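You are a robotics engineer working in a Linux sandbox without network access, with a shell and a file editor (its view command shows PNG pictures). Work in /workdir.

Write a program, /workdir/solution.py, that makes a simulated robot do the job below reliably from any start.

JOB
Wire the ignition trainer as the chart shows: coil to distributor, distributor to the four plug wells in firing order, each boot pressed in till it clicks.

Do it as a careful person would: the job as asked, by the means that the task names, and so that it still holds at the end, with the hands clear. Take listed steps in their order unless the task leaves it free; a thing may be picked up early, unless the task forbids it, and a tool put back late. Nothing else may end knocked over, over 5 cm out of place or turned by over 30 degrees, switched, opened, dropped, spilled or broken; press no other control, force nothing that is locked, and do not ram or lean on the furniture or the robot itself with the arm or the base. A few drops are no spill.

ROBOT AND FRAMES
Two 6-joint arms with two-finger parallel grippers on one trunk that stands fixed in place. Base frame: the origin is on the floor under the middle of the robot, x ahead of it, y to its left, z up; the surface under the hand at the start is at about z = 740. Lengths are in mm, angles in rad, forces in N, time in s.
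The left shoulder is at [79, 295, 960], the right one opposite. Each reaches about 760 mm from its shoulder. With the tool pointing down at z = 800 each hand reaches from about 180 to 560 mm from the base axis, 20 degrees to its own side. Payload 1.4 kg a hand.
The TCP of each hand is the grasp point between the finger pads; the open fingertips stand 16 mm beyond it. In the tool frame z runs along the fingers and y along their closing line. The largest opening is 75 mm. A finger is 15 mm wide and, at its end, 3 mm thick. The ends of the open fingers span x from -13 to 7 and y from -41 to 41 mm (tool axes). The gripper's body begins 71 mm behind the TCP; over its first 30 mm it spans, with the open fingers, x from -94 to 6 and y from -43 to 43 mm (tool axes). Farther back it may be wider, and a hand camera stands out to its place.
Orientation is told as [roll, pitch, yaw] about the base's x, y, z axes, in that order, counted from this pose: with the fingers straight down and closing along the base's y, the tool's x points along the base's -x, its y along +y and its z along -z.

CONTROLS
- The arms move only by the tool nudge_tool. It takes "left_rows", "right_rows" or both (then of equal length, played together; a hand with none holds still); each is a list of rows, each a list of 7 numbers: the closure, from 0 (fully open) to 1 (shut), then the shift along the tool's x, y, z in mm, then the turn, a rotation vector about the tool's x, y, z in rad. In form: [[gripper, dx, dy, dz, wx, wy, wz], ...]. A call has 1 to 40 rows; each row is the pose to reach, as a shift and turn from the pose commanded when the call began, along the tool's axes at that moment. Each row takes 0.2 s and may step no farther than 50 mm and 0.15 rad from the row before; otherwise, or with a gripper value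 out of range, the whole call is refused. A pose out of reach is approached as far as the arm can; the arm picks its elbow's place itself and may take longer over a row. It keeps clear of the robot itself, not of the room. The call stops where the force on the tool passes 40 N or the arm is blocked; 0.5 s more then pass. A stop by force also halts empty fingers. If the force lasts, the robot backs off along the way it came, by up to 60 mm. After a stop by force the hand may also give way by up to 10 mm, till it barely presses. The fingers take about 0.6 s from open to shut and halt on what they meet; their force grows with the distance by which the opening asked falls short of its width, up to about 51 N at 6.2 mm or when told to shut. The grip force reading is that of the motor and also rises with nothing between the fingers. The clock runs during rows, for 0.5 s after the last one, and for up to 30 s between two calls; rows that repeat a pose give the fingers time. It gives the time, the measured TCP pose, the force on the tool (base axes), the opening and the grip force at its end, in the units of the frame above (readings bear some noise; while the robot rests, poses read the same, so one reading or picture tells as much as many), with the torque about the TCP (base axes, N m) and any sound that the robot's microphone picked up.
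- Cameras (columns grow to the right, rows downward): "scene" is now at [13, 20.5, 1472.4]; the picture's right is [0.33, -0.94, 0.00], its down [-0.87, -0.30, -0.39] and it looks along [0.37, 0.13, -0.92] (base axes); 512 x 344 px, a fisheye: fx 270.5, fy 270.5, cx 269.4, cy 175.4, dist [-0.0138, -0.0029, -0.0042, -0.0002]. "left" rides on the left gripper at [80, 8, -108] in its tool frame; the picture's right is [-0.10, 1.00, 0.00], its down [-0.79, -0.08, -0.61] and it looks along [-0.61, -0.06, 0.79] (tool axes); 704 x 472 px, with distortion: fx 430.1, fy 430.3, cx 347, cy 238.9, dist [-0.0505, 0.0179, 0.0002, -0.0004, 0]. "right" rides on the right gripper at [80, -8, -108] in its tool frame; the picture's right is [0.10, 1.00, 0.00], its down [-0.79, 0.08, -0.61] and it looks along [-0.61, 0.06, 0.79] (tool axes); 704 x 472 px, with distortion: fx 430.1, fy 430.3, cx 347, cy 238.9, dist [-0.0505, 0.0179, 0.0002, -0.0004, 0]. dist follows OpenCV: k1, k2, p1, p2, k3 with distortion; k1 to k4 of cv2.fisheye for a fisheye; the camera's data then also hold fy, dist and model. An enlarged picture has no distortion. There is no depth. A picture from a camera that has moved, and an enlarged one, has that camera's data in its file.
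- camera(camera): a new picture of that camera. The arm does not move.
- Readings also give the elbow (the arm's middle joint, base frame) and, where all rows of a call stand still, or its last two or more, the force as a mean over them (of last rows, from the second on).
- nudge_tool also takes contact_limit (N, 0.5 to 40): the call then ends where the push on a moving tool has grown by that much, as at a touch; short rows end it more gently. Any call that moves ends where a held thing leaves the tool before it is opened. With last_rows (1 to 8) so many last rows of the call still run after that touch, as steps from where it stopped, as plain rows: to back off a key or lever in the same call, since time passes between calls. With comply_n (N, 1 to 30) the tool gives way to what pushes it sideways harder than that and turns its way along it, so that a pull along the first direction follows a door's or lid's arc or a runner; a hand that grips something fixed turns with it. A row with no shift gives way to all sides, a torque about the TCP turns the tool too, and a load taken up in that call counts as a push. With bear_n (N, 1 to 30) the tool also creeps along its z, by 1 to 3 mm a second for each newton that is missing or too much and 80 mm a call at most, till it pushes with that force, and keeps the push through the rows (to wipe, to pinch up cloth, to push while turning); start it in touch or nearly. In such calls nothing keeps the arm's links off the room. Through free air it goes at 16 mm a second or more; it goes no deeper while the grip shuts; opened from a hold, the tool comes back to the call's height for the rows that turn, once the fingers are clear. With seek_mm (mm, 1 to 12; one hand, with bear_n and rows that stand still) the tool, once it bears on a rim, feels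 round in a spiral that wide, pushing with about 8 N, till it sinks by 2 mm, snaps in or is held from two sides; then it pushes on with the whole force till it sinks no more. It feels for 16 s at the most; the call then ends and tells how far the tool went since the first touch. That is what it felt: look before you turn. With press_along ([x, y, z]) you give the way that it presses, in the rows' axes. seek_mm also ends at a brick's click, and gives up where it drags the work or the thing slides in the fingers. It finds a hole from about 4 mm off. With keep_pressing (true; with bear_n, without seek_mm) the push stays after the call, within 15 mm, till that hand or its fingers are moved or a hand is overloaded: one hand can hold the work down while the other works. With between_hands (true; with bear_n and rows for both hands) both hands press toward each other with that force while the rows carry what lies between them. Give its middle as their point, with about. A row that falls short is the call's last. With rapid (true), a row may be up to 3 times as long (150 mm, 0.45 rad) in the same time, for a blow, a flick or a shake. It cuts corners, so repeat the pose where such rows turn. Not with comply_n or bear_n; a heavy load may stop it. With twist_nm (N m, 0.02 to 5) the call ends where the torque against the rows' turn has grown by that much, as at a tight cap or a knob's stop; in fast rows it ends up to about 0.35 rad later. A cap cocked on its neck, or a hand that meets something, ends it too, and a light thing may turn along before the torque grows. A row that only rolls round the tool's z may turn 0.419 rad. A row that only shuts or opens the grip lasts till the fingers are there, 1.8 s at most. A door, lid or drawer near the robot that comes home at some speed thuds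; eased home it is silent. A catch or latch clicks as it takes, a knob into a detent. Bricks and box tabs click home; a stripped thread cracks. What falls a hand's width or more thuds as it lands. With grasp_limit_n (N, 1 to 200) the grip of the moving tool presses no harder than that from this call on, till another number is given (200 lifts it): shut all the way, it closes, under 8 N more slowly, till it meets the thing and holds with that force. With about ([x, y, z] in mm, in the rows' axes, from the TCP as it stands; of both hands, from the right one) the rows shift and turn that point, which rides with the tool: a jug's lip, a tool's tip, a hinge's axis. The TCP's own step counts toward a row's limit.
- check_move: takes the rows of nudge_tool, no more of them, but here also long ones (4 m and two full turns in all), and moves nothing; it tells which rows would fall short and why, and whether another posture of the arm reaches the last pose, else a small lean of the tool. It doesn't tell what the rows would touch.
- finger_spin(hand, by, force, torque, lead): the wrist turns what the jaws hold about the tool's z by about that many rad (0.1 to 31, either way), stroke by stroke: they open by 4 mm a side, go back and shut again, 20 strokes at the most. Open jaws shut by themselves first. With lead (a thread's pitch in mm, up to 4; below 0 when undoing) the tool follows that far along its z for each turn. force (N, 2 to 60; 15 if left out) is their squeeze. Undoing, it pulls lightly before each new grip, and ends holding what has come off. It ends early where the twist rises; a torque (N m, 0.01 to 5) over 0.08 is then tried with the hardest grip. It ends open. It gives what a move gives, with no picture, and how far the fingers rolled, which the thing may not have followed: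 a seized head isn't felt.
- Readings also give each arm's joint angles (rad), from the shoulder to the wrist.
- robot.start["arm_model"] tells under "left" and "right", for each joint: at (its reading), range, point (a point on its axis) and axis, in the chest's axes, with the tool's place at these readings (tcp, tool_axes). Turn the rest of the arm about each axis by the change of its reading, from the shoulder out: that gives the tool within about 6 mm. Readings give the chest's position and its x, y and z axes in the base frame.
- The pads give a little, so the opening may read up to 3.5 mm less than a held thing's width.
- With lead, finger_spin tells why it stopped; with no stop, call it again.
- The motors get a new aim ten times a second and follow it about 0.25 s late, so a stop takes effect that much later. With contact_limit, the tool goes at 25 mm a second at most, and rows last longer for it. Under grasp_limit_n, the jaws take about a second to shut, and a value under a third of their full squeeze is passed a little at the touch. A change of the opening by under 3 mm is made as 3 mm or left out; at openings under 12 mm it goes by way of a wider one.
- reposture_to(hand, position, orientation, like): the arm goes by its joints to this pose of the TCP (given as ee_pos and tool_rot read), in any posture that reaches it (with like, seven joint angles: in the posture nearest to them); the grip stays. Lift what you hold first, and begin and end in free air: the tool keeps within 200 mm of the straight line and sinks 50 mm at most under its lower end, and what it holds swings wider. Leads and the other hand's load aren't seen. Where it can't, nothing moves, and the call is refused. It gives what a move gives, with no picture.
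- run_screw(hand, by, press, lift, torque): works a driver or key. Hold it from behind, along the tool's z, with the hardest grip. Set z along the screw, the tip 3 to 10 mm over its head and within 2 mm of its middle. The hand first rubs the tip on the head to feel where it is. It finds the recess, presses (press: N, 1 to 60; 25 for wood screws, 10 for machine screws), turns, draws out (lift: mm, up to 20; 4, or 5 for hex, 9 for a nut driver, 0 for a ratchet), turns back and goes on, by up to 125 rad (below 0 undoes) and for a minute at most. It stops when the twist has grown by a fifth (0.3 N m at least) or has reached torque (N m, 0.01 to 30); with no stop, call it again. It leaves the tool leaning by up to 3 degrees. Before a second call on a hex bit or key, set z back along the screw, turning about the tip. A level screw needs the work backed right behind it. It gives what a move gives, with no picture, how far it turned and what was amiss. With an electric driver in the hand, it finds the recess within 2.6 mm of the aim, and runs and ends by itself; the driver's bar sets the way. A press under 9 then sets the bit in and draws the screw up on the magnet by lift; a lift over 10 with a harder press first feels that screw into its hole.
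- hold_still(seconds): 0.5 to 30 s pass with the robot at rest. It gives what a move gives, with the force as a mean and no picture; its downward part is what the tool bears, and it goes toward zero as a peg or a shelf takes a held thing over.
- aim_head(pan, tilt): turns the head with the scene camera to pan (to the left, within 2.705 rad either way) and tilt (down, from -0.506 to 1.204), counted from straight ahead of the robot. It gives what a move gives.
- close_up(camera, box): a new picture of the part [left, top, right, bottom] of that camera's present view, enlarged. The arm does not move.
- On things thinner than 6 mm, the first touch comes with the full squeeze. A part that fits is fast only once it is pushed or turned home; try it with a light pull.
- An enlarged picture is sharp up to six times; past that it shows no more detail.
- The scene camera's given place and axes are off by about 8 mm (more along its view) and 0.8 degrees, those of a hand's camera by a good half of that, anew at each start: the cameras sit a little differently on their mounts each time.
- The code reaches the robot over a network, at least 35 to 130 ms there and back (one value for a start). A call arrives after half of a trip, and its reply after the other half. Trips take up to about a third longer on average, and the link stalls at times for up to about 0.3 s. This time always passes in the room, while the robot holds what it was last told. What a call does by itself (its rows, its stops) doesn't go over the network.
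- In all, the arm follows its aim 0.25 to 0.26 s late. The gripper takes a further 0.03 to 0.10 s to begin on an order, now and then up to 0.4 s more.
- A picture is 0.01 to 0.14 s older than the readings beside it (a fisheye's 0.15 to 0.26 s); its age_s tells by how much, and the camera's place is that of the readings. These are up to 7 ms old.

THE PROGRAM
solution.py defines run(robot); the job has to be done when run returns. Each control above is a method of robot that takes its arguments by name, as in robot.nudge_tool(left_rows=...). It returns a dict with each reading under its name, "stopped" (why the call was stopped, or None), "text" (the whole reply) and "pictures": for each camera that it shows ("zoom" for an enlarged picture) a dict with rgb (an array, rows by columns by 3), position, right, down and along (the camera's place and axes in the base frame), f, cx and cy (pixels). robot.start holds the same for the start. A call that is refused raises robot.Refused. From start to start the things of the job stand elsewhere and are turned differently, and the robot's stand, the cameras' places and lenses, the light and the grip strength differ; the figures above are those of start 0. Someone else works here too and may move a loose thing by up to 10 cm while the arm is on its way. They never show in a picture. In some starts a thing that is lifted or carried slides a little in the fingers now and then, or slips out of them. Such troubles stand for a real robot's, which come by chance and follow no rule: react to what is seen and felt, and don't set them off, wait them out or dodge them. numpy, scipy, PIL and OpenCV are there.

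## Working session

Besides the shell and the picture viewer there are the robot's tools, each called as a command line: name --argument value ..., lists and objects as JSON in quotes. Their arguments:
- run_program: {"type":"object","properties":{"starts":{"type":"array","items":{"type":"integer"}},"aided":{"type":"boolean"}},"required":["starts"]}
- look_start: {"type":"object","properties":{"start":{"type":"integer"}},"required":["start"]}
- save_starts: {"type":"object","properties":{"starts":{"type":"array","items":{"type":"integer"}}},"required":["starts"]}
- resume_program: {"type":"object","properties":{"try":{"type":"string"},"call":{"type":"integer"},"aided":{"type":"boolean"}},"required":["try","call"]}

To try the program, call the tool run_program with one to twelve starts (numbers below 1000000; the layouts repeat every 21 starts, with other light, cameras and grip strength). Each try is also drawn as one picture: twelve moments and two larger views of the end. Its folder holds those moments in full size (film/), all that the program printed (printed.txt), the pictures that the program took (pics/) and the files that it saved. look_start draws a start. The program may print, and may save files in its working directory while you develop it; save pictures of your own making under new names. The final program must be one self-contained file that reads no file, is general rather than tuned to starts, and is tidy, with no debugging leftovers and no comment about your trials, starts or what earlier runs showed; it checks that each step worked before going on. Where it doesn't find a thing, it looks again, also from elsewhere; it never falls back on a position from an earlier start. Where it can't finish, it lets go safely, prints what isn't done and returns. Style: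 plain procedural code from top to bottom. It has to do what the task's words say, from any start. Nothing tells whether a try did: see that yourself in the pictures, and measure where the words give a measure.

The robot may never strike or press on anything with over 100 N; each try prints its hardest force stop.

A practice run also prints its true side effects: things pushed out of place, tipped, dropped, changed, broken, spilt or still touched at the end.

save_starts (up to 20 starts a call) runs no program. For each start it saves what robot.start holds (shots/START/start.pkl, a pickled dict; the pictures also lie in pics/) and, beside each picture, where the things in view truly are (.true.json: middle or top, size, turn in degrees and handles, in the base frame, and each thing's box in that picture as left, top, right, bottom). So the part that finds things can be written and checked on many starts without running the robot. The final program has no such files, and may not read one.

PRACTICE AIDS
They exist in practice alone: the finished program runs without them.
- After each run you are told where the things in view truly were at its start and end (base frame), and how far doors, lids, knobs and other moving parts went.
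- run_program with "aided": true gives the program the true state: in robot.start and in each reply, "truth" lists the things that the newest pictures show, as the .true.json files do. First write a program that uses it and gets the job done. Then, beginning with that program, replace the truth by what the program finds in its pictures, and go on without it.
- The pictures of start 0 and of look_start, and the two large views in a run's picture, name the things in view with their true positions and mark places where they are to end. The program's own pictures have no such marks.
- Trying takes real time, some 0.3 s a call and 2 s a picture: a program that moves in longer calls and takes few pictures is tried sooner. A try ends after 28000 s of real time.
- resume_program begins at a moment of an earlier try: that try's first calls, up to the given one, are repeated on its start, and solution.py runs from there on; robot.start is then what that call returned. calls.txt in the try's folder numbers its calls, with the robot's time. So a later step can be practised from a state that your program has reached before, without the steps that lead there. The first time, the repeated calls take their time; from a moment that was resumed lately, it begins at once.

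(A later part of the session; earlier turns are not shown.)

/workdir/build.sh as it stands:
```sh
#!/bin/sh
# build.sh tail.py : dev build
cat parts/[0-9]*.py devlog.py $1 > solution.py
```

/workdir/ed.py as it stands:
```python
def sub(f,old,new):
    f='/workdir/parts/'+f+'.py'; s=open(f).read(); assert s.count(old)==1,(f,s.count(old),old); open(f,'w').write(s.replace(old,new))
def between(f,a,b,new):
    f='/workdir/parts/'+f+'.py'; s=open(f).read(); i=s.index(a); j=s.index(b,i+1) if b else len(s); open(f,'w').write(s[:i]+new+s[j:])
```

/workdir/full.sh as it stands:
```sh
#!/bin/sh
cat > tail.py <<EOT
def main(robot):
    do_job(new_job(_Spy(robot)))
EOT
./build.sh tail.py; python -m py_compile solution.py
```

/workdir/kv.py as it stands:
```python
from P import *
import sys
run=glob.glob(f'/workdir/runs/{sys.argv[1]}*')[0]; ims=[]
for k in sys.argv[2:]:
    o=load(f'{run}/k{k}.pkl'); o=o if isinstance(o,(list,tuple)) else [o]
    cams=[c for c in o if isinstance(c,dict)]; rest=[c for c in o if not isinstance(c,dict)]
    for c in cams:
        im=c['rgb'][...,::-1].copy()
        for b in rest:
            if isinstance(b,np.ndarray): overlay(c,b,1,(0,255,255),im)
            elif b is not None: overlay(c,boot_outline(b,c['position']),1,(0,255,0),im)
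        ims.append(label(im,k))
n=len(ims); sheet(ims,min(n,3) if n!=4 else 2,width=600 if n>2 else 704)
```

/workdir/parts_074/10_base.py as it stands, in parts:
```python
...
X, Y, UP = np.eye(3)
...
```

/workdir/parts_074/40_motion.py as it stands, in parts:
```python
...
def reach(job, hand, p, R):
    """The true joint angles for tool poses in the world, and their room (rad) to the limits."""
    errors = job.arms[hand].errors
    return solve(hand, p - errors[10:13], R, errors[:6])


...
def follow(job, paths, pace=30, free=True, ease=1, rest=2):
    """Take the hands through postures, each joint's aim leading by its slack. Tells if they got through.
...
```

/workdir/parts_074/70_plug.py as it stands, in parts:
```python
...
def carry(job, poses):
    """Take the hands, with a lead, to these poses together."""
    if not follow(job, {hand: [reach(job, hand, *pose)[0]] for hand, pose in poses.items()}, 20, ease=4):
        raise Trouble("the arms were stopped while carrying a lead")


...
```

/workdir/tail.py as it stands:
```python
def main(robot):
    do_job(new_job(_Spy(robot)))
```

View /workdir/v/m.png

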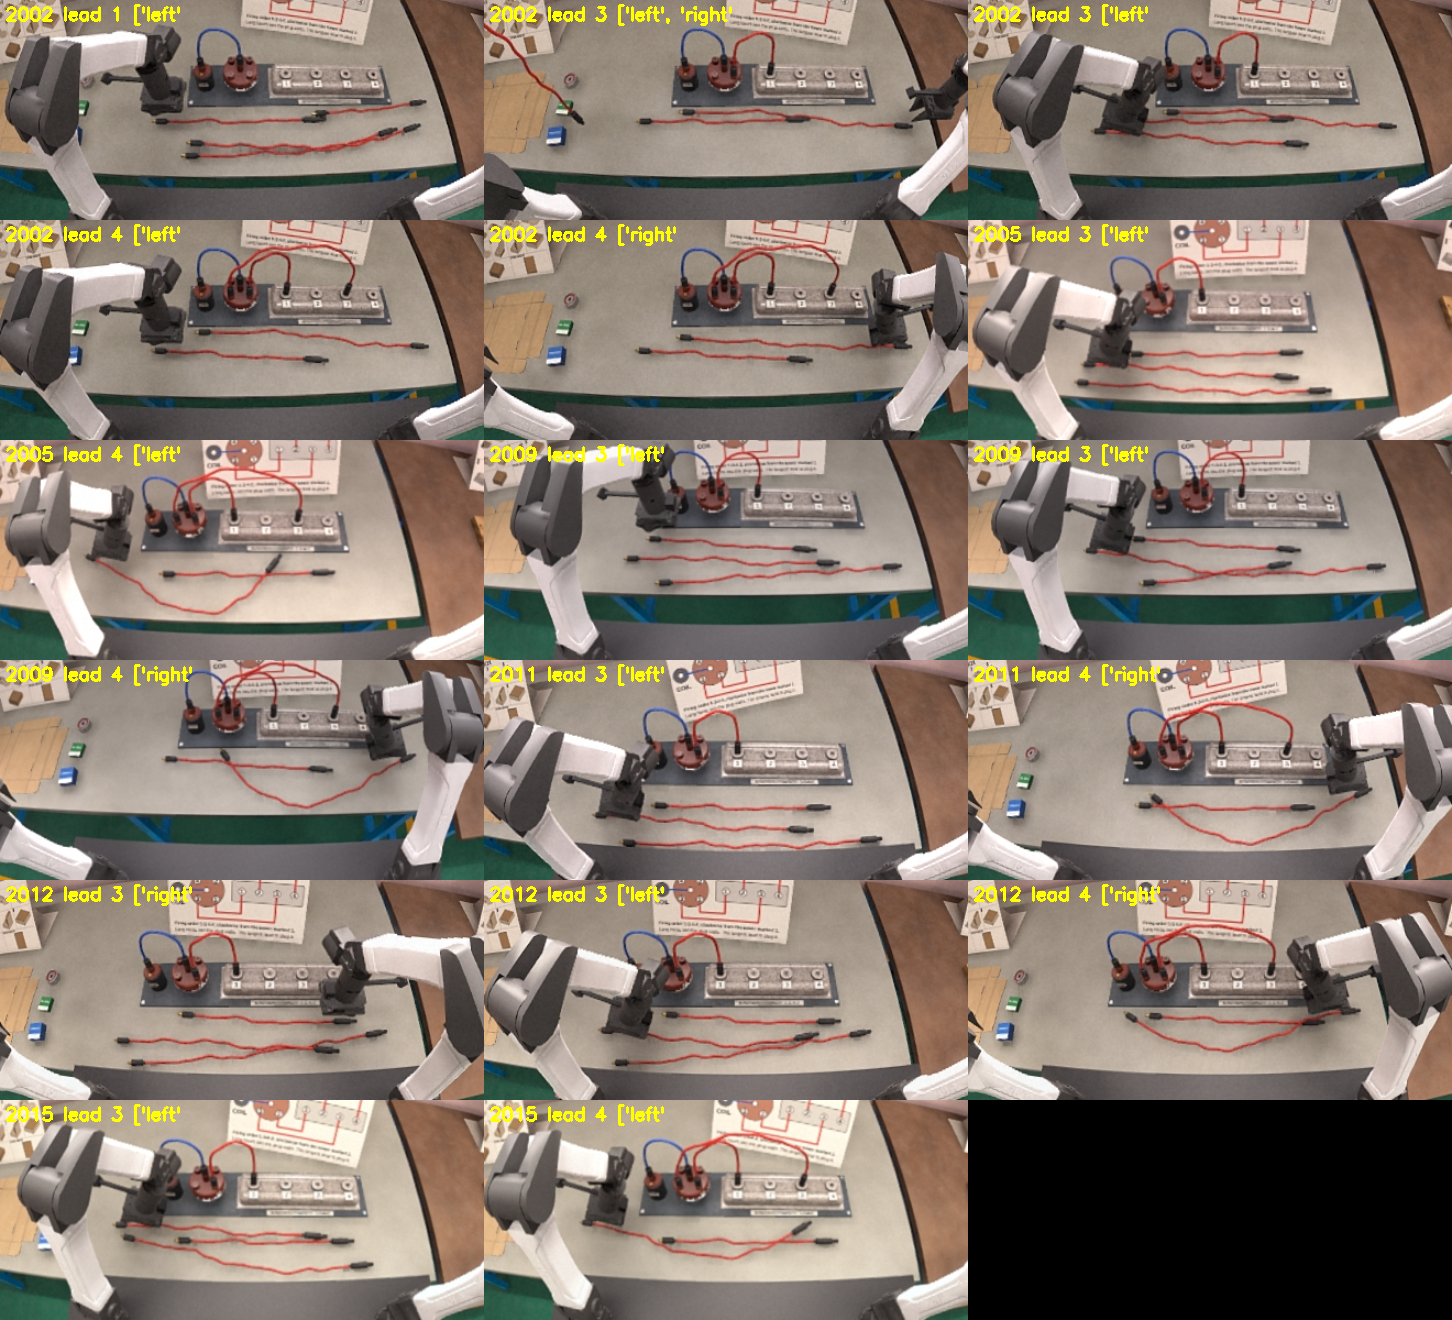

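```bash
cd /workdir && for s in 2005 2009 2011 2012 2015 2002; do grep -A12 "STEP lead 4" runs/077_start$s/log.txt | grep -A9 " lay " | grep "lay \|hoist\|LAYPIC haul" | cut -c1-120; echo; done; K=$(grep -A12 "STEP lead 4" runs/077_start2005/log.txt | grep LAYPIC | grep -o "\[k[0-9]*\]" | tr -d '[]k' | head -3); K2=$(grep -A12 "STEP lead 4" runs/077_start2009/log.txt | grep LAYPIC | grep -o "\[k[0-9]*\]" | tr -d '[]k' | head -3); echo $K $K2; python kv.py 077_start2005 $K; cp v/m.png v/a.png; python kv.py 077_start2009 $K2; python -c "
import cv2,numpy as np
cv2.imwrite('/workdir/v/m.png',np.vstack([cv2.imread('/workdir/v/a.png'),cv2.imread('/workdir/v/m.png')]))"
```

```text
 394 lay 2.53 [-105.  300.  754.] [-0. -1. -0.] [ 0.  1. -0.] [ 0.    0.52 -0.85] 
 394 hoist 1.22 [ 418.8    69.57 1336.92] [-0. -0. -1.] [0.93 0.37 0.06] 0.19 
 396 LAYPIC haul [ 418.13   70.65 1338.79] [k118]
 398 LAYPIC haul [ 418.88   68.76 1286.56] [k119]
 401 LAYPIC haul [393.71 476.13 786.49] [k120]

 428 lay 4.66 [-120. -510.  754.] [ 0.  1. -0.] [-0. -1.  0.] [-0.   -0.54 -0.84] 
 428 hoist 1.22 [ 463.89  -82.27 1329.87] [-0.  0. -1.] [ 0.88 -0.45  0.15] 0.2 
 430 LAYPIC haul [ 461.61  -82.39 1329.04] [k128]
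 432 LAYPIC haul [ 461.14  -81.77 1281.11] [k129]
 435 LAYPIC haul [ 430.47 -456.01  785.75] [k130]

 394 lay 5.05 [-105. -510.  754.] [ 0.01  1.   -0.  ] [-0.01 -1.    0.  ] [-0.   -0.41 -0.91] 
 394 hoist 1.28 [ 406.36   17.08 1327.77] [-0.  0. -1.] [ 0.99 -0.08  0.13] 0.37 
 396 LAYPIC haul [ 406.56   15.22 1329.96] [k111]
 398 LAYPIC haul [ 406.44   15.14 1279.31] [k112]
 401 LAYPIC haul [ 346.25 -405.02  793.97] [k113]

 420 lay 7.62 [-105. -510.  754.] [-0.  1. -0.] [ 0. -1. -0.] [ 0.   -0.5  -0.86] 
 420 hoist 1.33 [ 399.62   17.31 1329.25] [-0.  0. -1.] [ 0.96 -0.24  0.17] 0.26 
 422 LAYPIC haul [ 399.93   15.51 1328.44] [k123]
 424 LAYPIC haul [ 400.17   16.82 1276.06] [k124]
 427 LAYPIC haul [ 338.77 -358.57  786.03] [k125]

 362 lay 3.73 [-105.  300.  754.] [-0. -1. -0.] [ 0.  1. -0.] [ 0.    0.5  -0.87] 
 362 hoist 1.52 [ 408.16  -26.92 1332.35] [-0. -0. -1.] [0.96 0.23 0.18] 0.22 
 364 LAYPIC haul [ 407.22  -26.14 1332.15] [k109]
 366 LAYPIC haul [ 406.95  -25.69 1283.13] [k110]
 369 LAYPIC haul [355.65 421.31 787.88] [k111]

 429 lay 0.08 [-150.  210.  754.] [-0.04 -1.   -0.  ] [0.04 1.   0.  ] [ 0.  0. -1.] 
 429 hoist 0.24 [ 329.4   -14.01 1110.77] [-0.01 -0.12 -0.99] [ 0.41 -0.42 -0.81] 0.35 
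 431 LAYPIC haul [ 327.21  -10.63 1108.12] [k127]
 433 LAYPIC haul [ 326.65  -11.28 1058.25] [k128]
 435 LAYPIC haul [339.91 245.97 790.47] [k129]
 459 lay 1.59 [-150. -510.  754.] [ 0.04  1.   -0.  ] [-0.04 -1.    0.  ] [-0.02 -0.48 -0.88] 
 459 hoist 1.52 [ 444.18   18.65 1329.07] [-0.  0. -1.] [ 0.96 -0.22  0.19] 0.22 
 461 LAYPIC haul [ 444.07   19.46 1325.78] [k135]
 463 LAYPIC haul [ 442.78   19.33 1277.09] [k136]
 466 LAYPIC haul [ 353.84 -501.47  787.19] [k137]

118 119 120 128 129 130
```

View /workdir/v/m.png

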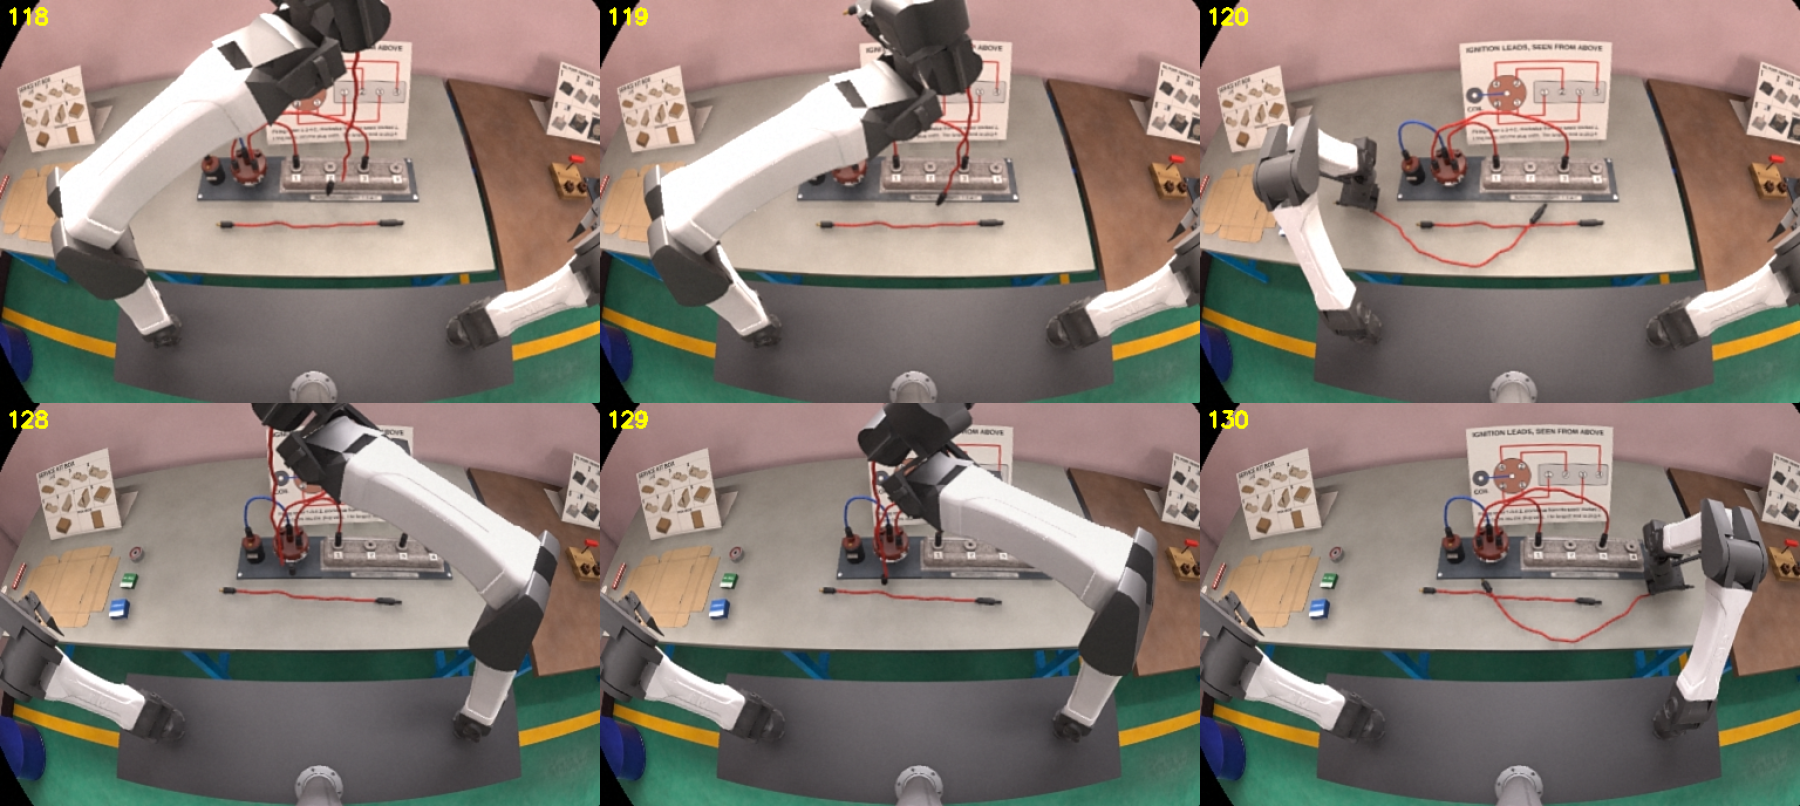

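```bash
cd /workdir && python - <<'EOT'
from ed import sub
sub('60_take','for nearer in (0, 30, 90, 160, 240)]','for nearer in (0, 20, 40, 60, 90, 130, 180, 240)]')
sub('80_job','''            carry(job, {holder: (p - 40 * X - 50 * UP, R) for holder, (p, R) in poses.items()})
''','''            lower = {holder: [reach(job, holder, p - 40 * X - 50 * UP, R)[0]] for holder, (p, R) in poses.items()}
            follow(job, lower, 20, ease=4)
''')
EOT
./full.sh
```

```text
(no output)
```

run_program --starts '[2013,2014,2016,2017,2018,2019,2020,2021,2022,2023,2024,2025]'

```text
start 2013: the program ran to its end; ended at 952 s after 561 calls; force stops 1, the hardest at 40 N; side effects: none; picture: runs/078_start2013/film.png
truly, at the start (base frame, mm): blue coil lead middle [447.0, 285.0, 745.0]; short boot middle [454.0, 432.0, 749.0], turned -2.0 degrees; short boot middle [440.0, 137.0, 749.0], turned 177.0 degrees; shortest red lead middle [408.0, -165.0, 745.0]; short boot middle [418.0, 2.0, 749.0], turned -1.0 degrees; long boot middle [395.0, -342.0, 749.0], turned 174.0 degrees; short red lead middle [387.0, -7.0, 745.0]; short boot middle [388.0, 206.0, 749.0], turned 172.0 degrees; long boot middle [377.0, -230.0, 749.0], turned -3.0 degrees; long red lead middle [351.0, 26.0, 744.0]; short boot middle [345.0, 299.0, 749.0], turned 4.0 degrees; long boot middle [357.0, -257.0, 749.0], turned -179.0 degrees; longest red lead middle [309.0, 58.0, 744.0]; short boot middle [314.0, 380.0, 749.0], turned 139.0 degrees; long boot middle [303.0, -275.0, 749.0], turned -1.0 degrees
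truly, at the end (base frame, mm): blue coil lead middle [554.0, 227.0, 934.0]; short boot middle [546.0, 173.0, 857.0], turned 34.0 degrees; short boot middle [545.0, 278.0, 851.0], turned 134.0 degrees; shortest red lead middle [549.0, 104.0, 921.0]; short boot middle [520.0, 149.0, 843.0], turned 0.0 degrees; long boot middle [545.0, 47.0, 812.0], turned -132.0 degrees; short red lead middle [549.0, 50.0, 939.0]; short boot middle [570.0, 148.0, 842.0], turned 10.0 degrees; long boot middle [545.0, -41.0, 812.0], turned -144.0 degrees; long red lead middle [542.0, 29.0, 953.0]; short boot middle [520.0, 198.0, 843.0], turned -33.0 degrees; long boot middle [545.0, -129.0, 812.0], turned 119.0 degrees; longest red lead middle [531.0, -4.0, 957.0]; long boot middle [545.0, -217.0, 812.0], turned 94.0 degrees; thermostat carton middle [375.0, 685.0, 754.0], turned -84.0 degrees; oil seal carton middle [475.0, 682.0, 749.0], turned -95.0 degrees
All five leads are plugged in.

start 2014: the program ran to its end; ended at 1085 s after 633 calls; force stops 0; side effects: none; picture: runs/078_start2014/film.png
truly, at the start (base frame, mm): blue coil lead middle [406.0, 299.0, 745.0]; short boot middle [435.0, 444.0, 749.0], turned -11.0 degrees; short boot middle [376.0, 155.0, 749.0], turned 168.0 degrees; shortest red lead middle [369.0, -198.0, 746.0]; short boot middle [383.0, -31.0, 749.0], turned 174.0 degrees; long boot middle [366.0, -376.0, 749.0], turned -2.0 degrees; short red lead middle [363.0, 29.0, 751.0]; short boot middle [349.0, 239.0, 749.0], turned 179.0 degrees; long boot middle [423.0, -184.0, 755.0], turned 13.0 degrees; long red lead middle [306.0, 2.0, 744.0]; short boot middle [290.0, 273.0, 749.0], turned 13.0 degrees; long boot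 middle [263.0, -274.0, 749.0], turned -19.0 degrees; longest red lead middle [262.0, 88.0, 744.0]; short boot middle [274.0, 410.0, 749.0], turned 60.0 degrees; long boot middle [249.0, -245.0, 749.0], turned 177.0 degrees
truly, at the end (base frame, mm): blue coil lead middle [505.0, 226.0, 934.0]; short boot middle [495.0, 173.0, 857.0], turned 27.0 degrees; short boot middle [495.0, 277.0, 851.0], turned 140.0 degrees; shortest red lead middle [490.0, 97.0, 924.0]; short boot middle [470.0, 148.0, 843.0], turned 5.0 degrees; long boot middle [495.0, 47.0, 812.0], turned -132.0 degrees; short red lead middle [491.0, 48.0, 938.0]; short boot middle [520.0, 148.0, 843.0], turned -150.0 degrees; long boot middle [495.0, -41.0, 812.0], turned 20.0 degrees; long red lead middle [489.0, 29.0, 953.0]; short boot middle [470.0, 198.0, 843.0], turned -19.0 degrees; long boot middle [495.0, -128.0, 812.0], turned 114.0 degrees; longest red lead middle [482.0, -4.0, 958.0]; long boot middle [495.0, -217.0, 812.0], turned 95.0 degrees; thermostat carton middle [325.0, 685.0, 754.0], turned -84.0 degrees; oil seal carton middle [425.0, 682.0, 749.0], turned -95.0 degrees
All five leads are plugged in.

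start 2016: the program ran to its end; ended at 976 s after 554 calls; force stops 0; side effects: none; picture: runs/078_start2016/film.png
truly, at the start (base frame, mm): blue coil lead middle [303.0, 210.0, 745.0]; short boot middle [275.0, 355.0, 749.0], turned 11.0 degrees; short boot middle [331.0, 65.0, 749.0], turned -170.0 degrees; shortest red lead middle [343.0, -200.0, 745.0]; short boot middle [338.0, -33.0, 749.0], turned 3.0 degrees; long boot middle [350.0, -378.0, 749.0], turned -178.0 degrees; short red lead middle [272.0, 0.0, 747.0]; short boot middle [202.0, 198.0, 749.0], turned 13.0 degrees; long boot middle [298.0, -220.0, 749.0], turned -180.0 degrees; long red lead middle [251.0, -10.0, 744.0]; short boot middle [246.0, 262.0, 749.0], turned 2.0 degrees; long boot middle [255.0, -293.0, 749.0], turned -179.0 degrees; longest red lead middle [216.0, 82.0, 744.0]; short boot middle [220.0, 404.0, 749.0], turned 144.0 degrees; long boot middle [212.0, -251.0, 749.0], turned -1.0 degrees; wiring chart middle [676.0, 24.0, 873.0], turned -102.0 degrees
truly, at the end (base frame, mm): blue coil lead middle [457.0, 226.0, 934.0]; short boot middle [445.0, 277.0, 851.0], turned -27.0 degrees; short boot middle [446.0, 173.0, 857.0], turned -175.0 degrees; shortest red lead middle [446.0, 103.0, 922.0]; short boot middle [420.0, 149.0, 843.0], turned 8.0 degrees; long boot middle [445.0, 47.0, 812.0], turned -130.0 degrees; short red lead middle [444.0, 51.0, 937.0]; short boot middle [470.0, 148.0, 843.0], turned 9.0 degrees; long boot middle [445.0, -41.0, 812.0], turned -141.0 degrees; long red lead middle [428.0, 35.0, 953.0]; short boot middle [420.0, 198.0, 843.0], turned 68.0 degrees; long boot middle [445.0, -129.0, 812.0], turned -141.0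 degrees; longest red lead middle [441.0, -8.0, 961.0]; short boot middle [469.0, 198.0, 843.0], turned -44.0 degrees; long boot middle [445.0, -217.0, 812.0], turned 78.0 degrees; thermostat carton middle [275.0, 685.0, 754.0], turned -84.0 degrees
All five leads are plugged in.

start 2017: the program ran to its end; ended at 939 s after 575 calls; force stops 0; side effects: none; picture: runs/078_start2017/film.png
truly, at the start (base frame, mm): blue coil lead middle [386.0, 318.0, 745.0]; short boot middle [382.0, 466.0, 749.0], turned 2.0 degrees; short boot middle [390.0, 171.0, 749.0], turned -179.0 degrees; shortest red lead middle [375.0, -79.0, 745.0]; short boot middle [368.0, 88.0, 749.0], turned 4.0 degrees; long boot middle [384.0, -257.0, 749.0], turned -177.0 degrees; short red lead middle [342.0, 118.0, 745.0]; short boot middle [346.0, 330.0, 749.0], turned 5.0 degrees; long boot middle [337.0, -105.0, 749.0], turned 152.0 degrees; long red lead middle [308.0, 80.0, 744.0]; short boot middle [308.0, 353.0, 749.0], turned 2.0 degrees; long boot middle [308.0, -203.0, 749.0], turned 180.0 degrees; longest red lead middle [261.0, 176.0, 744.0]; short boot middle [273.0, 498.0, 749.0], turned 98.0 degrees; long boot middle [248.0, -157.0, 749.0], turned -2.0 degrees
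truly, at the end (base frame, mm): blue coil lead middle [507.0, 276.0, 934.0]; short boot middle [496.0, 327.0, 851.0], turned -26.0 degrees; short boot middle [496.0, 223.0, 857.0], turned -169.0 degrees; shortest red lead middle [500.0, 152.0, 921.0]; short boot middle [470.0, 199.0, 843.0], turned -21.0 degrees; long boot middle [495.0, 97.0, 812.0], turned -173.0 degrees; short red lead middle [498.0, 100.0, 938.0]; short boot middle [520.0, 198.0, 843.0], turned 14.0 degrees; long boot middle [495.0, 9.0, 812.0], turned -145.0 degrees; long red lead middle [486.0, 80.0, 953.0]; short boot middle [470.0, 248.0, 843.0], turned -32.0 degrees; long boot middle [495.0, -79.0, 812.0], turned 121.0 degrees; longest red lead middle [485.0, 44.0, 959.0]; short boot middle [519.0, 248.0, 843.0], turned -27.0 degrees; long boot middle [495.0, -167.0, 812.0], turned 75.0 degrees; thermostat carton middle [325.0, 735.0, 754.0], turned -84.0 degrees
All five leads are plugged in.

start 2018: the program ran to its end; ended at 975 s after 575 calls; force stops 0; side effects: none; picture: runs/078_start2018/film.png
truly, at the start (base frame, mm): blue coil lead middle [322.0, 165.0, 745.0]; short boot middle [302.0, 311.0, 749.0], turned -172.0 degrees; short boot middle [341.0, 19.0, 749.0], turned 8.0 degrees; shortest red lead middle [348.0, -313.0, 745.0]; short boot middle [328.0, -147.0, 749.0], turned 8.0 degrees; long boot middle [370.0, -490.0, 749.0], turned -173.0 degrees; short red lead middle [267.0, -119.0, 748.0]; short boot middle [208.0, 84.0, 750.0], turned -72.0 degrees; long boot middle [297.0, -340.0, 749.0], turned -180.0 degrees; long red lead middle [264.0, -98.0, 744.0]; short boot middle [302.0, 171.0, 749.0], turned -14.0 degrees; long boot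 middle [276.0, -379.0, 749.0], turned -173.0 degrees; longest red lead middle [237.0, -156.0, 744.0]; short boot middle [224.0, 166.0, 749.0], turned 19.0 degrees; long boot middle [254.0, -489.0, 749.0], turned 5.0 degrees; wiring chart middle [683.0, -44.0, 873.0], turned -90.0 degrees
truly, at the end (base frame, mm): blue coil lead middle [455.0, 126.0, 934.0]; short boot middle [446.0, 177.0, 851.0], turned -53.0 degrees; short boot middle [446.0, 73.0, 857.0], turned -149.0 degrees; shortest red lead middle [442.0, 2.0, 923.0]; short boot middle [420.0, 49.0, 843.0], turned -7.0 degrees; long boot middle [445.0, -53.0, 812.0], turned -128.0 degrees; short red lead middle [445.0, -54.0, 937.0]; short boot middle [470.0, 48.0, 843.0], turned 1.0 degrees; long boot middle [445.0, -141.0, 812.0], turned -140.0 degrees; long red lead middle [441.0, -71.0, 953.0]; short boot middle [420.0, 98.0, 843.0], turned -32.0 degrees; long boot middle [445.0, -229.0, 812.0], turned 119.0 degrees; longest red lead middle [431.0, -104.0, 957.0]; long boot middle [445.0, -317.0, 812.0], turned 78.0 degrees; thermostat carton middle [275.0, 585.0, 754.0], turned -84.0 degrees; oil seal carton middle [375.0, 582.0, 749.0], turned -95.0 degrees
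truly, parts that move: brown kit box left front ear turns from 90 (shut) to 0 (open) degrees: -0 at the start, -0 to -0 on the way, -0 at the end
Setback: the right hand has missed a boot.
All five leads are plugged in.

start 2019: the program ran to its end; ended at 867 s after 535 calls; force stops 0; side effects: none; picture: runs/078_start2019/film.png
truly, at the start (base frame, mm): blue coil lead middle [365.0, 195.0, 745.0]; short boot middle [351.0, 342.0, 749.0], turned 6.0 degrees; short boot middle [378.0, 48.0, 749.0], turned -175.0 degrees; shortest red lead middle [403.0, -184.0, 745.0]; short boot middle [392.0, -17.0, 749.0], turned 5.0 degrees; long boot middle [416.0, -362.0, 749.0], turned -176.0 degrees; short red lead middle [344.0, 27.0, 745.0]; short boot middle [338.0, 239.0, 749.0], turned 9.0 degrees; long boot middle [350.0, -196.0, 749.0], turned 6.0 degrees; long red lead middle [310.0, 29.0, 744.0]; short boot middle [312.0, 301.0, 749.0], turned 1.0 degrees; long boot middle [307.0, -254.0, 749.0], turned 179.0 degrees; longest red lead middle [263.0, 129.0, 744.0]; short boot middle [278.0, 451.0, 749.0], turned 97.0 degrees; long boot middle [247.0, -204.0, 749.0], turned -3.0 degrees
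truly, at the end (base frame, mm): blue coil lead middle [506.0, 226.0, 934.0]; short boot middle [496.0, 277.0, 851.0], turned -44.0 degrees; short boot middle [495.0, 173.0, 857.0], turned -148.0 degrees; shortest red lead middle [501.0, 104.0, 921.0]; short boot middle [470.0, 149.0, 843.0], turned -21.0 degrees; long boot middle [495.0, 47.0, 812.0], turned -113.0 degrees; short red lead middle [498.0, 52.0, 938.0]; short boot middle [520.0, 148.0, 843.0], turned 4.0 degrees; long boot middle [495.0, -41.0, 812.0], turned -143.0 degrees; long red lead middle [486.0, 30.0, 953.0]; short boot middle [470.0, 198.0, 843.0], turned -37.0 degrees; long boot middle [495.0, -129.0, 812.0], turned 123.0 degrees; longest red lead middle [483.0, -4.0, 958.0]; long boot middle [495.0, -217.0, 812.0], turned 70.0 degrees; thermostat carton middle [325.0, 685.0, 754.0], turned -84.0 degrees; oil seal carton middle [425.0, 682.0, 749.0], turned -95.0 degrees
All five leads are plugged in.

start 2020: the program ran to its end; ended at 954 s after 563 calls; force stops 1, the hardest at 40 N; side effects: none; picture: runs/078_start2020/film.png
truly, at the start (base frame, mm): blue coil lead middle [388.0, 171.0, 745.0]; short boot middle [390.0, 319.0, 749.0], turned 0.0 degrees; short boot middle [385.0, 24.0, 749.0], turned 178.0 degrees; shortest red lead middle [371.0, -234.0, 745.0]; short boot middle [387.0, -67.0, 749.0], turned -5.0 degrees; long boot middle [343.0, -410.0, 749.0], turned 169.0 degrees; short red lead middle [330.0, -63.0, 748.0]; short boot middle [362.0, 146.0, 749.0], turned 177.0 degrees; long boot middle [274.0, -279.0, 749.0], turned -26.0 degrees; long red lead middle [326.0, -14.0, 744.0]; short boot middle [339.0, 259.0, 749.0], turned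 1.0 degrees; long boot middle [313.0, -296.0, 749.0], turned 177.0 degrees; longest red lead middle [281.0, 61.0, 744.0]; short boot middle [308.0, 383.0, 749.0], turned 132.0 degrees; long boot middle [252.0, -271.0, 749.0], turned 22.0 degrees
truly, at the end (base frame, mm): blue coil lead middle [506.0, 126.0, 934.0]; short boot middle [496.0, 178.0, 851.0], turned -51.0 degrees; short boot middle [496.0, 73.0, 857.0], turned -149.0 degrees; shortest red lead middle [500.0, 5.0, 921.0]; short boot middle [470.0, 49.0, 843.0], turned 15.0 degrees; long boot middle [495.0, -53.0, 812.0], turned -144.0 degrees; short red lead middle [500.0, -49.0, 939.0]; short boot middle [520.0, 48.0, 843.0], turned 4.0 degrees; long boot middle [495.0, -141.0, 812.0], turned -134.0 degrees; long red lead middle [492.0, -70.0, 953.0]; short boot middle [470.0, 98.0, 843.0], turned -34.0 degrees; long boot middle [495.0, -229.0, 812.0], turned 123.0 degrees; longest red lead middle [481.0, -103.0, 957.0]; long boot middle [495.0, -317.0, 812.0], turned 90.0 degrees; thermostat carton middle [325.0, 585.0, 754.0], turned -84.0 degrees; brown kit box left front ear middle [295.0, 749.0, 741.0], turned to -0.0 degrees (shut 90.0, open 0.0)
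truly, parts that move: brown kit box left front ear turns from 90 (shut) to 0 (open) degrees: -0 at the start, -0 to -0 on the way, -0 at the end
All five leads are plugged in.

start 2021: the program ran to its end; ended at 1024 s after 579 calls; force stops 0; side effects: none; picture: runs/078_start2021/film.png
truly, at the start (base frame, mm): blue coil lead middle [345.0, 169.0, 745.0]; short boot middle [311.0, 312.0, 749.0], turned 13.0 degrees; short boot middle [381.0, 26.0, 749.0], turned -166.0 degrees; shortest red lead middle [384.0, -209.0, 745.0]; short boot middle [394.0, -42.0, 749.0], turned 1.0 degrees; long boot middle [375.0, -387.0, 749.0], turned -2.0 degrees; short red lead middle [361.0, -73.0, 748.0]; short boot middle [380.0, 138.0, 749.0], turned 174.0 degrees; long boot middle [367.0, -295.0, 749.0], turned 3.0 degrees; long red lead middle [313.0, -45.0, 744.0]; short boot middle [318.0, 228.0, 749.0], turned 0.0 degrees; long boot middle [313.0, -328.0, 749.0], turned 180.0 degrees; longest red lead middle [283.0, 81.0, 744.0]; short boot middle [303.0, 403.0, 749.0], turned 170.0 degrees; long boot middle [262.0, -251.0, 749.0], turned -3.0 degrees
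truly, at the end (base frame, mm): blue coil lead middle [507.0, 175.0, 934.0]; short boot middle [495.0, 227.0, 851.0], turned -26.0 degrees; short boot middle [495.0, 123.0, 857.0], turned -175.0 degrees; shortest red lead middle [495.0, 53.0, 922.0]; short boot middle [470.0, 99.0, 843.0], turned 5.0 degrees; long boot middle [495.0, -3.0, 812.0], turned -127.0 degrees; short red lead middle [498.0, -1.0, 938.0]; short boot middle [520.0, 98.0, 843.0], turned 16.0 degrees; long boot middle [495.0, -91.0, 812.0], turned -149.0 degrees; long red lead middle [485.0, -14.0, 953.0]; short boot middle [470.0, 148.0, 843.0], turned 57.0 degrees; long boot middle [495.0, -179.0, 812.0], turned -149.0 degrees; longest red lead middle [485.0, -54.0, 958.0]; short boot middle [520.0, 148.0, 843.0], turned -28.0 degrees; long boot middle [495.0, -267.0, 812.0], turned 75.0 degrees; thermostat carton middle [325.0, 635.0, 754.0], turned -84.0 degrees
truly, parts that move: brown kit box left front ear turns from 90 (shut) to 0 (open) degrees: -0 at the start, -0 to -0 on the way, -0 at the end
Setback: the right hand has missed a boot.
All five leads are plugged in.

start 2022: the program ran to its end; ended at 1017 s after 592 calls; force stops 2, the hardest at 40 N; side effects: none; picture: runs/078_start2022/film.png
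truly, at the start (base frame, mm): blue coil lead middle [354.0, 230.0, 745.0]; short boot middle [324.0, 374.0, 749.0], turned 8.0 degrees; short boot middle [400.0, 90.0, 749.0], turned -156.0 degrees; shortest red lead middle [337.0, -164.0, 751.0]; short boot middle [377.0, -1.0, 749.0], turned 169.0 degrees; long boot middle [298.0, -338.0, 749.0], turned -14.0 degrees; short red lead middle [442.0, 38.0, 782.0]; short boot middle [400.0, 244.0, 749.0], turned -171.0 degrees; long boot middle [491.0, -177.0, 805.0], turned 9.0 degrees; long red lead middle [349.0, -67.0, 748.0]; short boot middle [318.0, 205.0, 749.0], turned -171.0 degrees; long boot middle [381.0, -348.0, 749.0], turned 4.0 degrees; longest red lead middle [276.0, 58.0, 744.0]; short boot middle [261.0, 380.0, 749.0], turned 5.0 degrees; long boot middle [291.0, -275.0, 749.0], turned -178.0 degrees; wiring chart middle [718.0, -42.0, 873.0], turned -97.0 degrees
truly, at the end (base frame, mm): blue coil lead middle [506.0, 225.0, 934.0]; short boot middle [495.0, 277.0, 851.0], turned -25.0 degrees; short boot middle [495.0, 173.0, 857.0], turned -177.0 degrees; shortest red lead middle [488.0, 96.0, 924.0]; short boot middle [471.0, 149.0, 843.0], turned 150.0 degrees; long boot middle [495.0, 47.0, 812.0], turned 13.0 degrees; short red lead middle [492.0, 47.0, 939.0]; short boot middle [520.0, 148.0, 843.0], turned -142.0 degrees; long boot middle [495.0, -41.0, 812.0], turned 15.0 degrees; long red lead middle [519.0, 34.0, 944.0]; short boot middle [470.0, 198.0, 843.0], turned -22.0 degrees; long boot middle [495.0, -129.0, 812.0], turned 117.0 degrees; longest red lead middle [483.0, -6.0, 958.0]; long boot middle [495.0, -217.0, 812.0], turned 81.0 degrees; thermostat carton middle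 [325.0, 685.0, 754.0], turned -84.0 degrees; oil seal carton middle [425.0, 682.0, 749.0], turned -95.0 degrees
All five leads are plugged in.

start 2023: the program ran to its end; ended at 1076 s after 593 calls; force stops 0; side effects: none; picture: runs/078_start2023/film.png
truly, at the start (base frame, mm): blue coil lead middle [377.0, 31.0, 745.0]; short boot middle [377.0, 179.0, 749.0], turned 1.0 degrees; short boot middle [378.0, -116.0, 749.0], turned 180.0 degrees; shortest red lead middle [407.0, -361.0, 745.0]; short boot middle [389.0, -194.0, 749.0], turned 10.0 degrees; long boot middle [425.0, -538.0, 749.0], turned -174.0 degrees; short red lead middle [356.0, -83.0, 747.0]; short boot middle [347.0, 128.0, 749.0], turned -3.0 degrees; long boot middle [414.0, -296.0, 754.0], turned -26.0 degrees; long red lead middle [301.0, -123.0, 747.0]; short boot middle [310.0, 149.0, 749.0], turned 176.0 degrees; long boot middle [332.0, -401.0, 749.0], turned 12.0 degrees; longest red lead middle [292.0, -161.0, 746.0]; short boot middle [274.0, 160.0, 749.0], turned -179.0 degrees; long boot middle [342.0, -489.0, 749.0], turned 14.0 degrees
truly, at the end (base frame, mm): blue coil lead middle [506.0, 78.0, 934.0]; short boot middle [495.0, 128.0, 851.0], turned -39.0 degrees; short boot middle [496.0, 23.0, 857.0], turned -153.0 degrees; shortest red lead middle [498.0, -49.0, 922.0]; short boot middle [470.0, -1.0, 843.0], turned -39.0 degrees; long boot middle [495.0, -103.0, 812.0], turned -158.0 degrees; short red lead middle [498.0, -100.0, 939.0]; short boot middle [520.0, -2.0, 843.0], turned 13.0 degrees; long boot middle [495.0, -191.0, 812.0], turned -143.0 degrees; long red lead middle [489.0, -119.0, 954.0]; short boot middle [470.0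, 48.0, 843.0], turned -47.0 degrees; long boot middle [495.0, -279.0, 812.0], turned 145.0 degrees; longest red lead middle [486.0, -152.0, 962.0]; long boot middle [495.0, -367.0, 812.0], turned -155.0 degrees; thermostat carton middle [325.0, 535.0, 754.0], turned -84.0 degrees; brown kit box left front ear middle [295.0, 699.0, 741.0], turned to -0.0 degrees (shut 90.0, open 0.0)
truly, parts that move: brown kit box left front ear turns from 90 (shut) to 0 (open) degrees: -0 at the start, -0 to -0 on the way, -0 at the end
Setback: the right hand has to take its boot anew.
All five leads are plugged in.

start 2024: the program ran to its end; ended at 1006 s after 586 calls; force stops 0; side effects: none; picture: runs/078_start2024/film.png
truly, at the start (base frame, mm): blue coil lead middle [427.0, 233.0, 745.0]; short boot middle [415.0, 380.0, 749.0], turned 5.0 degrees; short boot middle [439.0, 86.0, 749.0], turned -176.0 degrees; shortest red lead middle [397.0, -238.0, 745.0]; short boot middle [442.0, -76.0, 749.0], turned -15.0 degrees; long boot middle [358.0, -411.0, 749.0], turned 169.0 degrees; short red lead middle [430.0, -98.0, 751.0]; short boot middle [393.0, 111.0, 749.0], turned -170.0 degrees; long boot middle [475.0, -316.0, 759.0], turned 20.0 degrees; long red lead middle [358.0, -20.0, 744.0]; short boot middle [358.0, 253.0, 749.0], turned 2.0 degrees; long boot middle [358.0, -303.0, 749.0], turned 180.0 degrees; longest red lead middle [311.0, 57.0, 744.0]; short boot middle [313.0, 379.0, 749.0], turned 100.0 degrees; long boot middle [310.0, -277.0, 749.0], turned -1.0 degrees
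truly, at the end (base frame, mm): blue coil lead middle [556.0, 176.0, 934.0]; short boot middle [546.0, 227.0, 851.0], turned -35.0 degrees; short boot middle [545.0, 123.0, 857.0], turned -157.0 degrees; shortest red lead middle [548.0, 53.0, 922.0]; short boot middle [520.0, 99.0, 843.0], turned -8.0 degrees; long boot middle [545.0, -3.0, 812.0], turned -126.0 degrees; short red lead middle [548.0, -1.0, 939.0]; short boot middle [570.0, 98.0, 843.0], turned 2.0 degrees; long boot middle [545.0, -91.0, 812.0], turned -140.0 degrees; long red lead middle [537.0, -20.0, 953.0]; short boot middle [520.0, 148.0, 843.0], turned -35.0 degrees; long boot middle [545.0, -179.0, 812.0], turned 116.0 degrees; longest red lead middle [534.0, -55.0, 959.0]; long boot middle [545.0, -267.0, 812.0], turned 86.0 degrees; thermostat carton middle [375.0, 635.0, 754.0], turned -84.0 degrees; brown kit box left front ear middle [345.0, 799.0, 741.0], turned to -0.0 degrees (shut 90.0, open 0.0)
truly, parts that move: brown kit box left front ear turns from 90 (shut) to 0 (open) degrees: -0 at the start, -0 to -0 on the way, -0 at the end
All five leads are plugged in.

start 2025: the program ran to its end; ended at 1086 s after 693 calls; force stops 2, the hardest at 40 N; side effects: none; picture: runs/078_start2025/film.png
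truly, at the start (base frame, mm): blue coil lead middle [378.0, 212.0, 745.0]; short boot middle [374.0, 360.0, 749.0], turned 2.0 degrees; short boot middle [381.0, 65.0, 749.0], turned -179.0 degrees; shortest red lead middle [408.0, -257.0, 745.0]; short boot middle [382.0, -92.0, 749.0], turned 10.0 degrees; long boot middle [435.0, -433.0, 749.0], turned -171.0 degrees; short red lead middle [349.0, -87.0, 745.0]; short boot middle [354.0, 125.0, 749.0], turned 6.0 degrees; long boot middle [343.0, -310.0, 749.0], turned 3.0 degrees; long red lead middle [311.0, 53.0, 744.0]; short boot middle [309.0, 326.0, 749.0], turned 2.0 degrees; long boot middle [312.0, -230.0, 749.0], turned -180.0 degrees; longest red lead middle [259.0, 19.0, 744.0]; short boot middle [266.0, 341.0, 749.0], turned 99.0 degrees; long boot middle [251.0, -314.0, 749.0], turned -2.0 degrees
truly, at the end (base frame, mm): blue coil lead middle [505.0, 176.0, 934.0]; short boot middle [496.0, 123.0, 857.0], turned 30.0 degrees; short boot middle [495.0, 228.0, 851.0], turned 142.0 degrees; shortest red lead middle [499.0, 54.0, 921.0]; short boot middle [470.0, 99.0, 843.0], turned -22.0 degrees; long boot middle [495.0, -3.0, 812.0], turned -113.0 degrees; short red lead middle [498.0, 1.0, 938.0]; short boot middle [520.0, 98.0, 843.0], turned 15.0 degrees; long boot middle [495.0, -91.0, 812.0], turned -146.0 degrees; long red lead middle [487.0, -19.0, 954.0]; short boot middle [470.0, 148.0, 843.0], turned -32.0 degrees; long boot middle [495.0, -179.0, 812.0], turned 128.0 degrees; longest red lead middle [484.0, -54.0, 958.0]; long boot middle [495.0, -267.0, 812.0], turned 91.0 degrees; thermostat carton middle [325.0, 635.0, 754.0], turned -84.0 degrees; brown kit box left front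 ear middle [295.0, 799.0, 741.0], turned to -0.0 degrees (shut 90.0, open 0.0)
truly, parts that move: brown kit box left front ear turns from 90 (shut) to 0 (open) degrees: -0 at the start, -0 to -0 on the way, -0 at the end
All five leads are plugged in.
```

```bash
cd /workdir; cat st.py | head -30; python st.py 078 | cut -c1-250; for s in 2018 2021 2023; do echo == $s; grep -B9 "TROUBLE" runs/078_start$s/log.txt | cut -c1-170; done
```

```text
import sys,glob,re
for run in sorted(glob.glob(f'/workdir/runs/{sys.argv[1]}*')):
    L=open(run+'/log.txt').read().split('\n'); out={}; ev=[]
    for l in L:
        m=re.match(r' *(\d+) +(coil|centre|tower \d|well \d) (\w+) \[(.*?)\]',l)
        if m:
            s=m.group(2); s=s[:2] if s[0]=='c' else s[0]+s[-1]; t=m.group(3)
            out.setdefault(s,''); 
            if t=='above': out[s]+='|'
            if t=='hover': out[s]+='h'
            if t[0]=='F': out[s]+='F'; last=m.group(4).split(); out[s+'_']=last
        if 'TROUBLE' in l or 'stopped in row' in l or 'out of reach' in l or 'pop' in l or 'thud' in l or 'Traceback' in l or "stays as" in l: ev.append(l[:170])
    print(run.split('/')[-1],' '.join(f"{s}{v}({float(out[s+'_'][0]):.0f})" if s+'_' in out else s+v for s,v in out.items() if s[-1]!='_'))
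    for e in ev: print('    ',e)
078_start2013 ce|hF(-0) co|hF(1) w1|hF(4) t1|hF(0) w3|hhF(2) t3|hF(0) w4|hF(3) t4|hF(-0) w2|hF(4) t2|hF(0)
      191   ! nudge_tool stopped in row 15 (right hand): the force on the tool passed its limit at 40 N (the readings are from after the stop); the commanded pose is now the m
078_start2014 ce|hF(-0) co|hF(1) w1|hFFhFFhFF(2) t1|hF(1) w3|hhFFhFFhFF(2) t3|hhF(-1) w4|hhF(2) t4|hF(0) w2|hF(3) t2|hF(2)
      209   ! nudge_tool stopped in row 21 (right hand): the arm was blocked; the commanded pose is now the measured one ['stopped in row 21 (right hand): the arm was blocked;
078_start2016 ce|hF(-0) co|hF(2) w1|hF(3) t1|hF(-1) w3|hF(3) t3|hF(0) w4|hF(2) t4|hF(-0) w2|hF(3) t2|hF(-0)
078_start2017 ce|hF(0) co|hF(1) w1|hF(3) t1|hF(1) w3|hhF(2) t3|hF(0) w4|hhF(2) t4|hF(-0) w2|hF(0) t2|hF(2)
078_start2018 ce|hF(-0) co|hF(2) w1|hF(2) t1|hF(-0) w3|hF(1) t3|hF(-0) w4|hF(1) t4|hF(-1) w2|hF(3) t2|hF(-0)
      365 TROUBLE the right hand has missed a boot [k103]
078_start2019 ce|hF(1) co|hF(0) w1|hF(3) t1|hF(0) w3|hhF(0) t3|hF(0) w4|hF(1) t4|hF(-1) w2|hF(3) t2|hF(2)
078_start2020 ce|hF(0) co|hF(1) w1|hF(3) t1|hF(1) w3|hF(2) t3|hF(-0) w4|hhF(2) t4|hF(-0) w2|hF(2) t2|hF(0)
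      540   ! nudge_tool stopped in row 14 (right hand): the force on the tool passed its limit at 40 N (the readings are from after the stop); the commanded pose is now the m
078_start2021 ce|hF(-1) co|hF(2) w1|hF(3) t1|hF(0) w3|hF(1) t3|hF(-0) w4|hF(3) t4|hF(-1) w2|hF(2) t2|hF(0)
       46 TROUBLE the right hand has missed a boot [k13]
078_start2022 ce|hF(-0) co|hF(2) w1|hF(3) t1|hF(-0) w3|hF(2) t3|hF(-1) w4|hhF(3) t4|hF(0) w2|hF(5) t2|hF(1)
      195   ! nudge_tool stopped in row 14 (right hand): the force on the tool passed its limit at 40 N (the readings are from after the stop); the commanded pose is now the m
      569   ! nudge_tool stopped in row 14 (right hand): the force on the tool passed its limit at 40 N (the readings are from after the stop); the commanded pose is now the m
078_start2023 ce|hF(-0) co|hF(2) w1|hhF(1) t1|hF(1) w3|hF(1) t3|hF(-1) w4|hF(2) t4|hF(-1) w2|hF(3) t2|hFF(1)
      178 TROUBLE the right hand has to take its boot anew [k49]
      570   ! nudge_tool stopped in row 20 (right hand): the arm was blocked; the commanded pose is now the measured one ['heard: snap', 'stopped in row 20 (right hand): the a
078_start2024 ce|hF(-0) co|hF(2) w1|hF(3) t1|hF(0) w3|hF(3) t3|hF(-0) w4|hF(2) t4|hF(-0) w2|hF(3) t2|hF(1)
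078_start2025 ce|hF(0) co|hF(1) w1|hhhhhF(1) t1|hF(1) w3|hhF(1) t3|hF(-1) w4|hhF(2) t4|hF(-1) w2|hF(2) t2|hF(0)
       92   ! nudge_tool stopped in row 14 (right hand): the force on the tool passed its limit at 40 N (the readings are from after the stop); the commanded pose is now the m
      670   ! nudge_tool stopped in row 15 (right hand): the force on the tool passed its limit at 40 N (the readings are from after the stop); the commanded pose is now the m
== 2018
 353 hanging 0.0 633.5 
 355 spot 0.98 [-1.22 -7.85  2.7 ] [ 0.03 -0.02 -1.  ] [k100]
 355 hanging 0.51 634.9 
 357 spot 0.95 [-1.03 -7.68  2.67] [ 0.03 -0.02 -1.  ] [k101]
 357 hanging 0.54 636.3 
 358 closely 0.88 [-3.29 -9.07  1.12 -0.01  0.01 -0.  ] [k102]
 358 final [311.16 -14.45 867.38] [ 0.02 -0.03 -1.  ] 
 361 at grip [-0.4  -0.1  -3.35] [-0.   -0.   -0.01] 
 362 opening 0.0 38.0 
 365 TROUBLE the right hand has missed a boot [k103]
== 2021
  37 option right long [ 374.55 -313.43  749.  ] 1.57 15.33 0.99 0.77 0.11 
  37 option right long [ 374.55 -313.43  749.  ] -1.57 16.33 0.99 0.77 0.11 
  37 option left short [386.71 171.51 748.95] 1.07 16.44 0.99 0.83 0.09 
  37 option left short [386.71 171.51 748.95] 1.57 16.19 0.99 0.83 0.09 
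  37 option left short [386.71 171.51 748.95] -1.57 17.19 0.99 0.83 0.09 
  37 option right short [386.71 171.51 748.95] -1.1 20.24 0.99 0.83 0.09 
  40 lying right 0.86 [ 1.49 -3.05 -0.8 ] [ 0.05 -1.    0.  ] [ 0.03 -1.    0.  ] [k12]
  42 at grip [-0.66 -0.76  0.38] [-0.  0. -0.] 
  43 opening 19.2 50.5 
  46 TROUBLE the right hand has missed a boot [k13]
== 2023
 166 closely 0.76 [ 0.36  3.53  1.62 -0.02  0.    0.  ] [k46]
 166 final [321.44  -4.36 875.92] [-0.03  0.32 -0.95] 
 168 at grip [-0.06  1.59 -4.4 ] [-0.01  0.    0.  ] 
 169 opening 10.4 56.6 
 171 held left 0.82 [26.13  0.07 24.29] 65.62 0.0 0.36 10.4 [k47]
 171 grip left 12.45 -1.32 
 171 STEP lead 1 ['left', 'right'] 336.6 
 174 held right 0.63 [33.26 -0.66 40.74] 57.49 -0.03 0.34 10.1 [k48]
 174 grip right 19.54 0.45 
 178 TROUBLE the right hand has to take its boot anew [k49]
```

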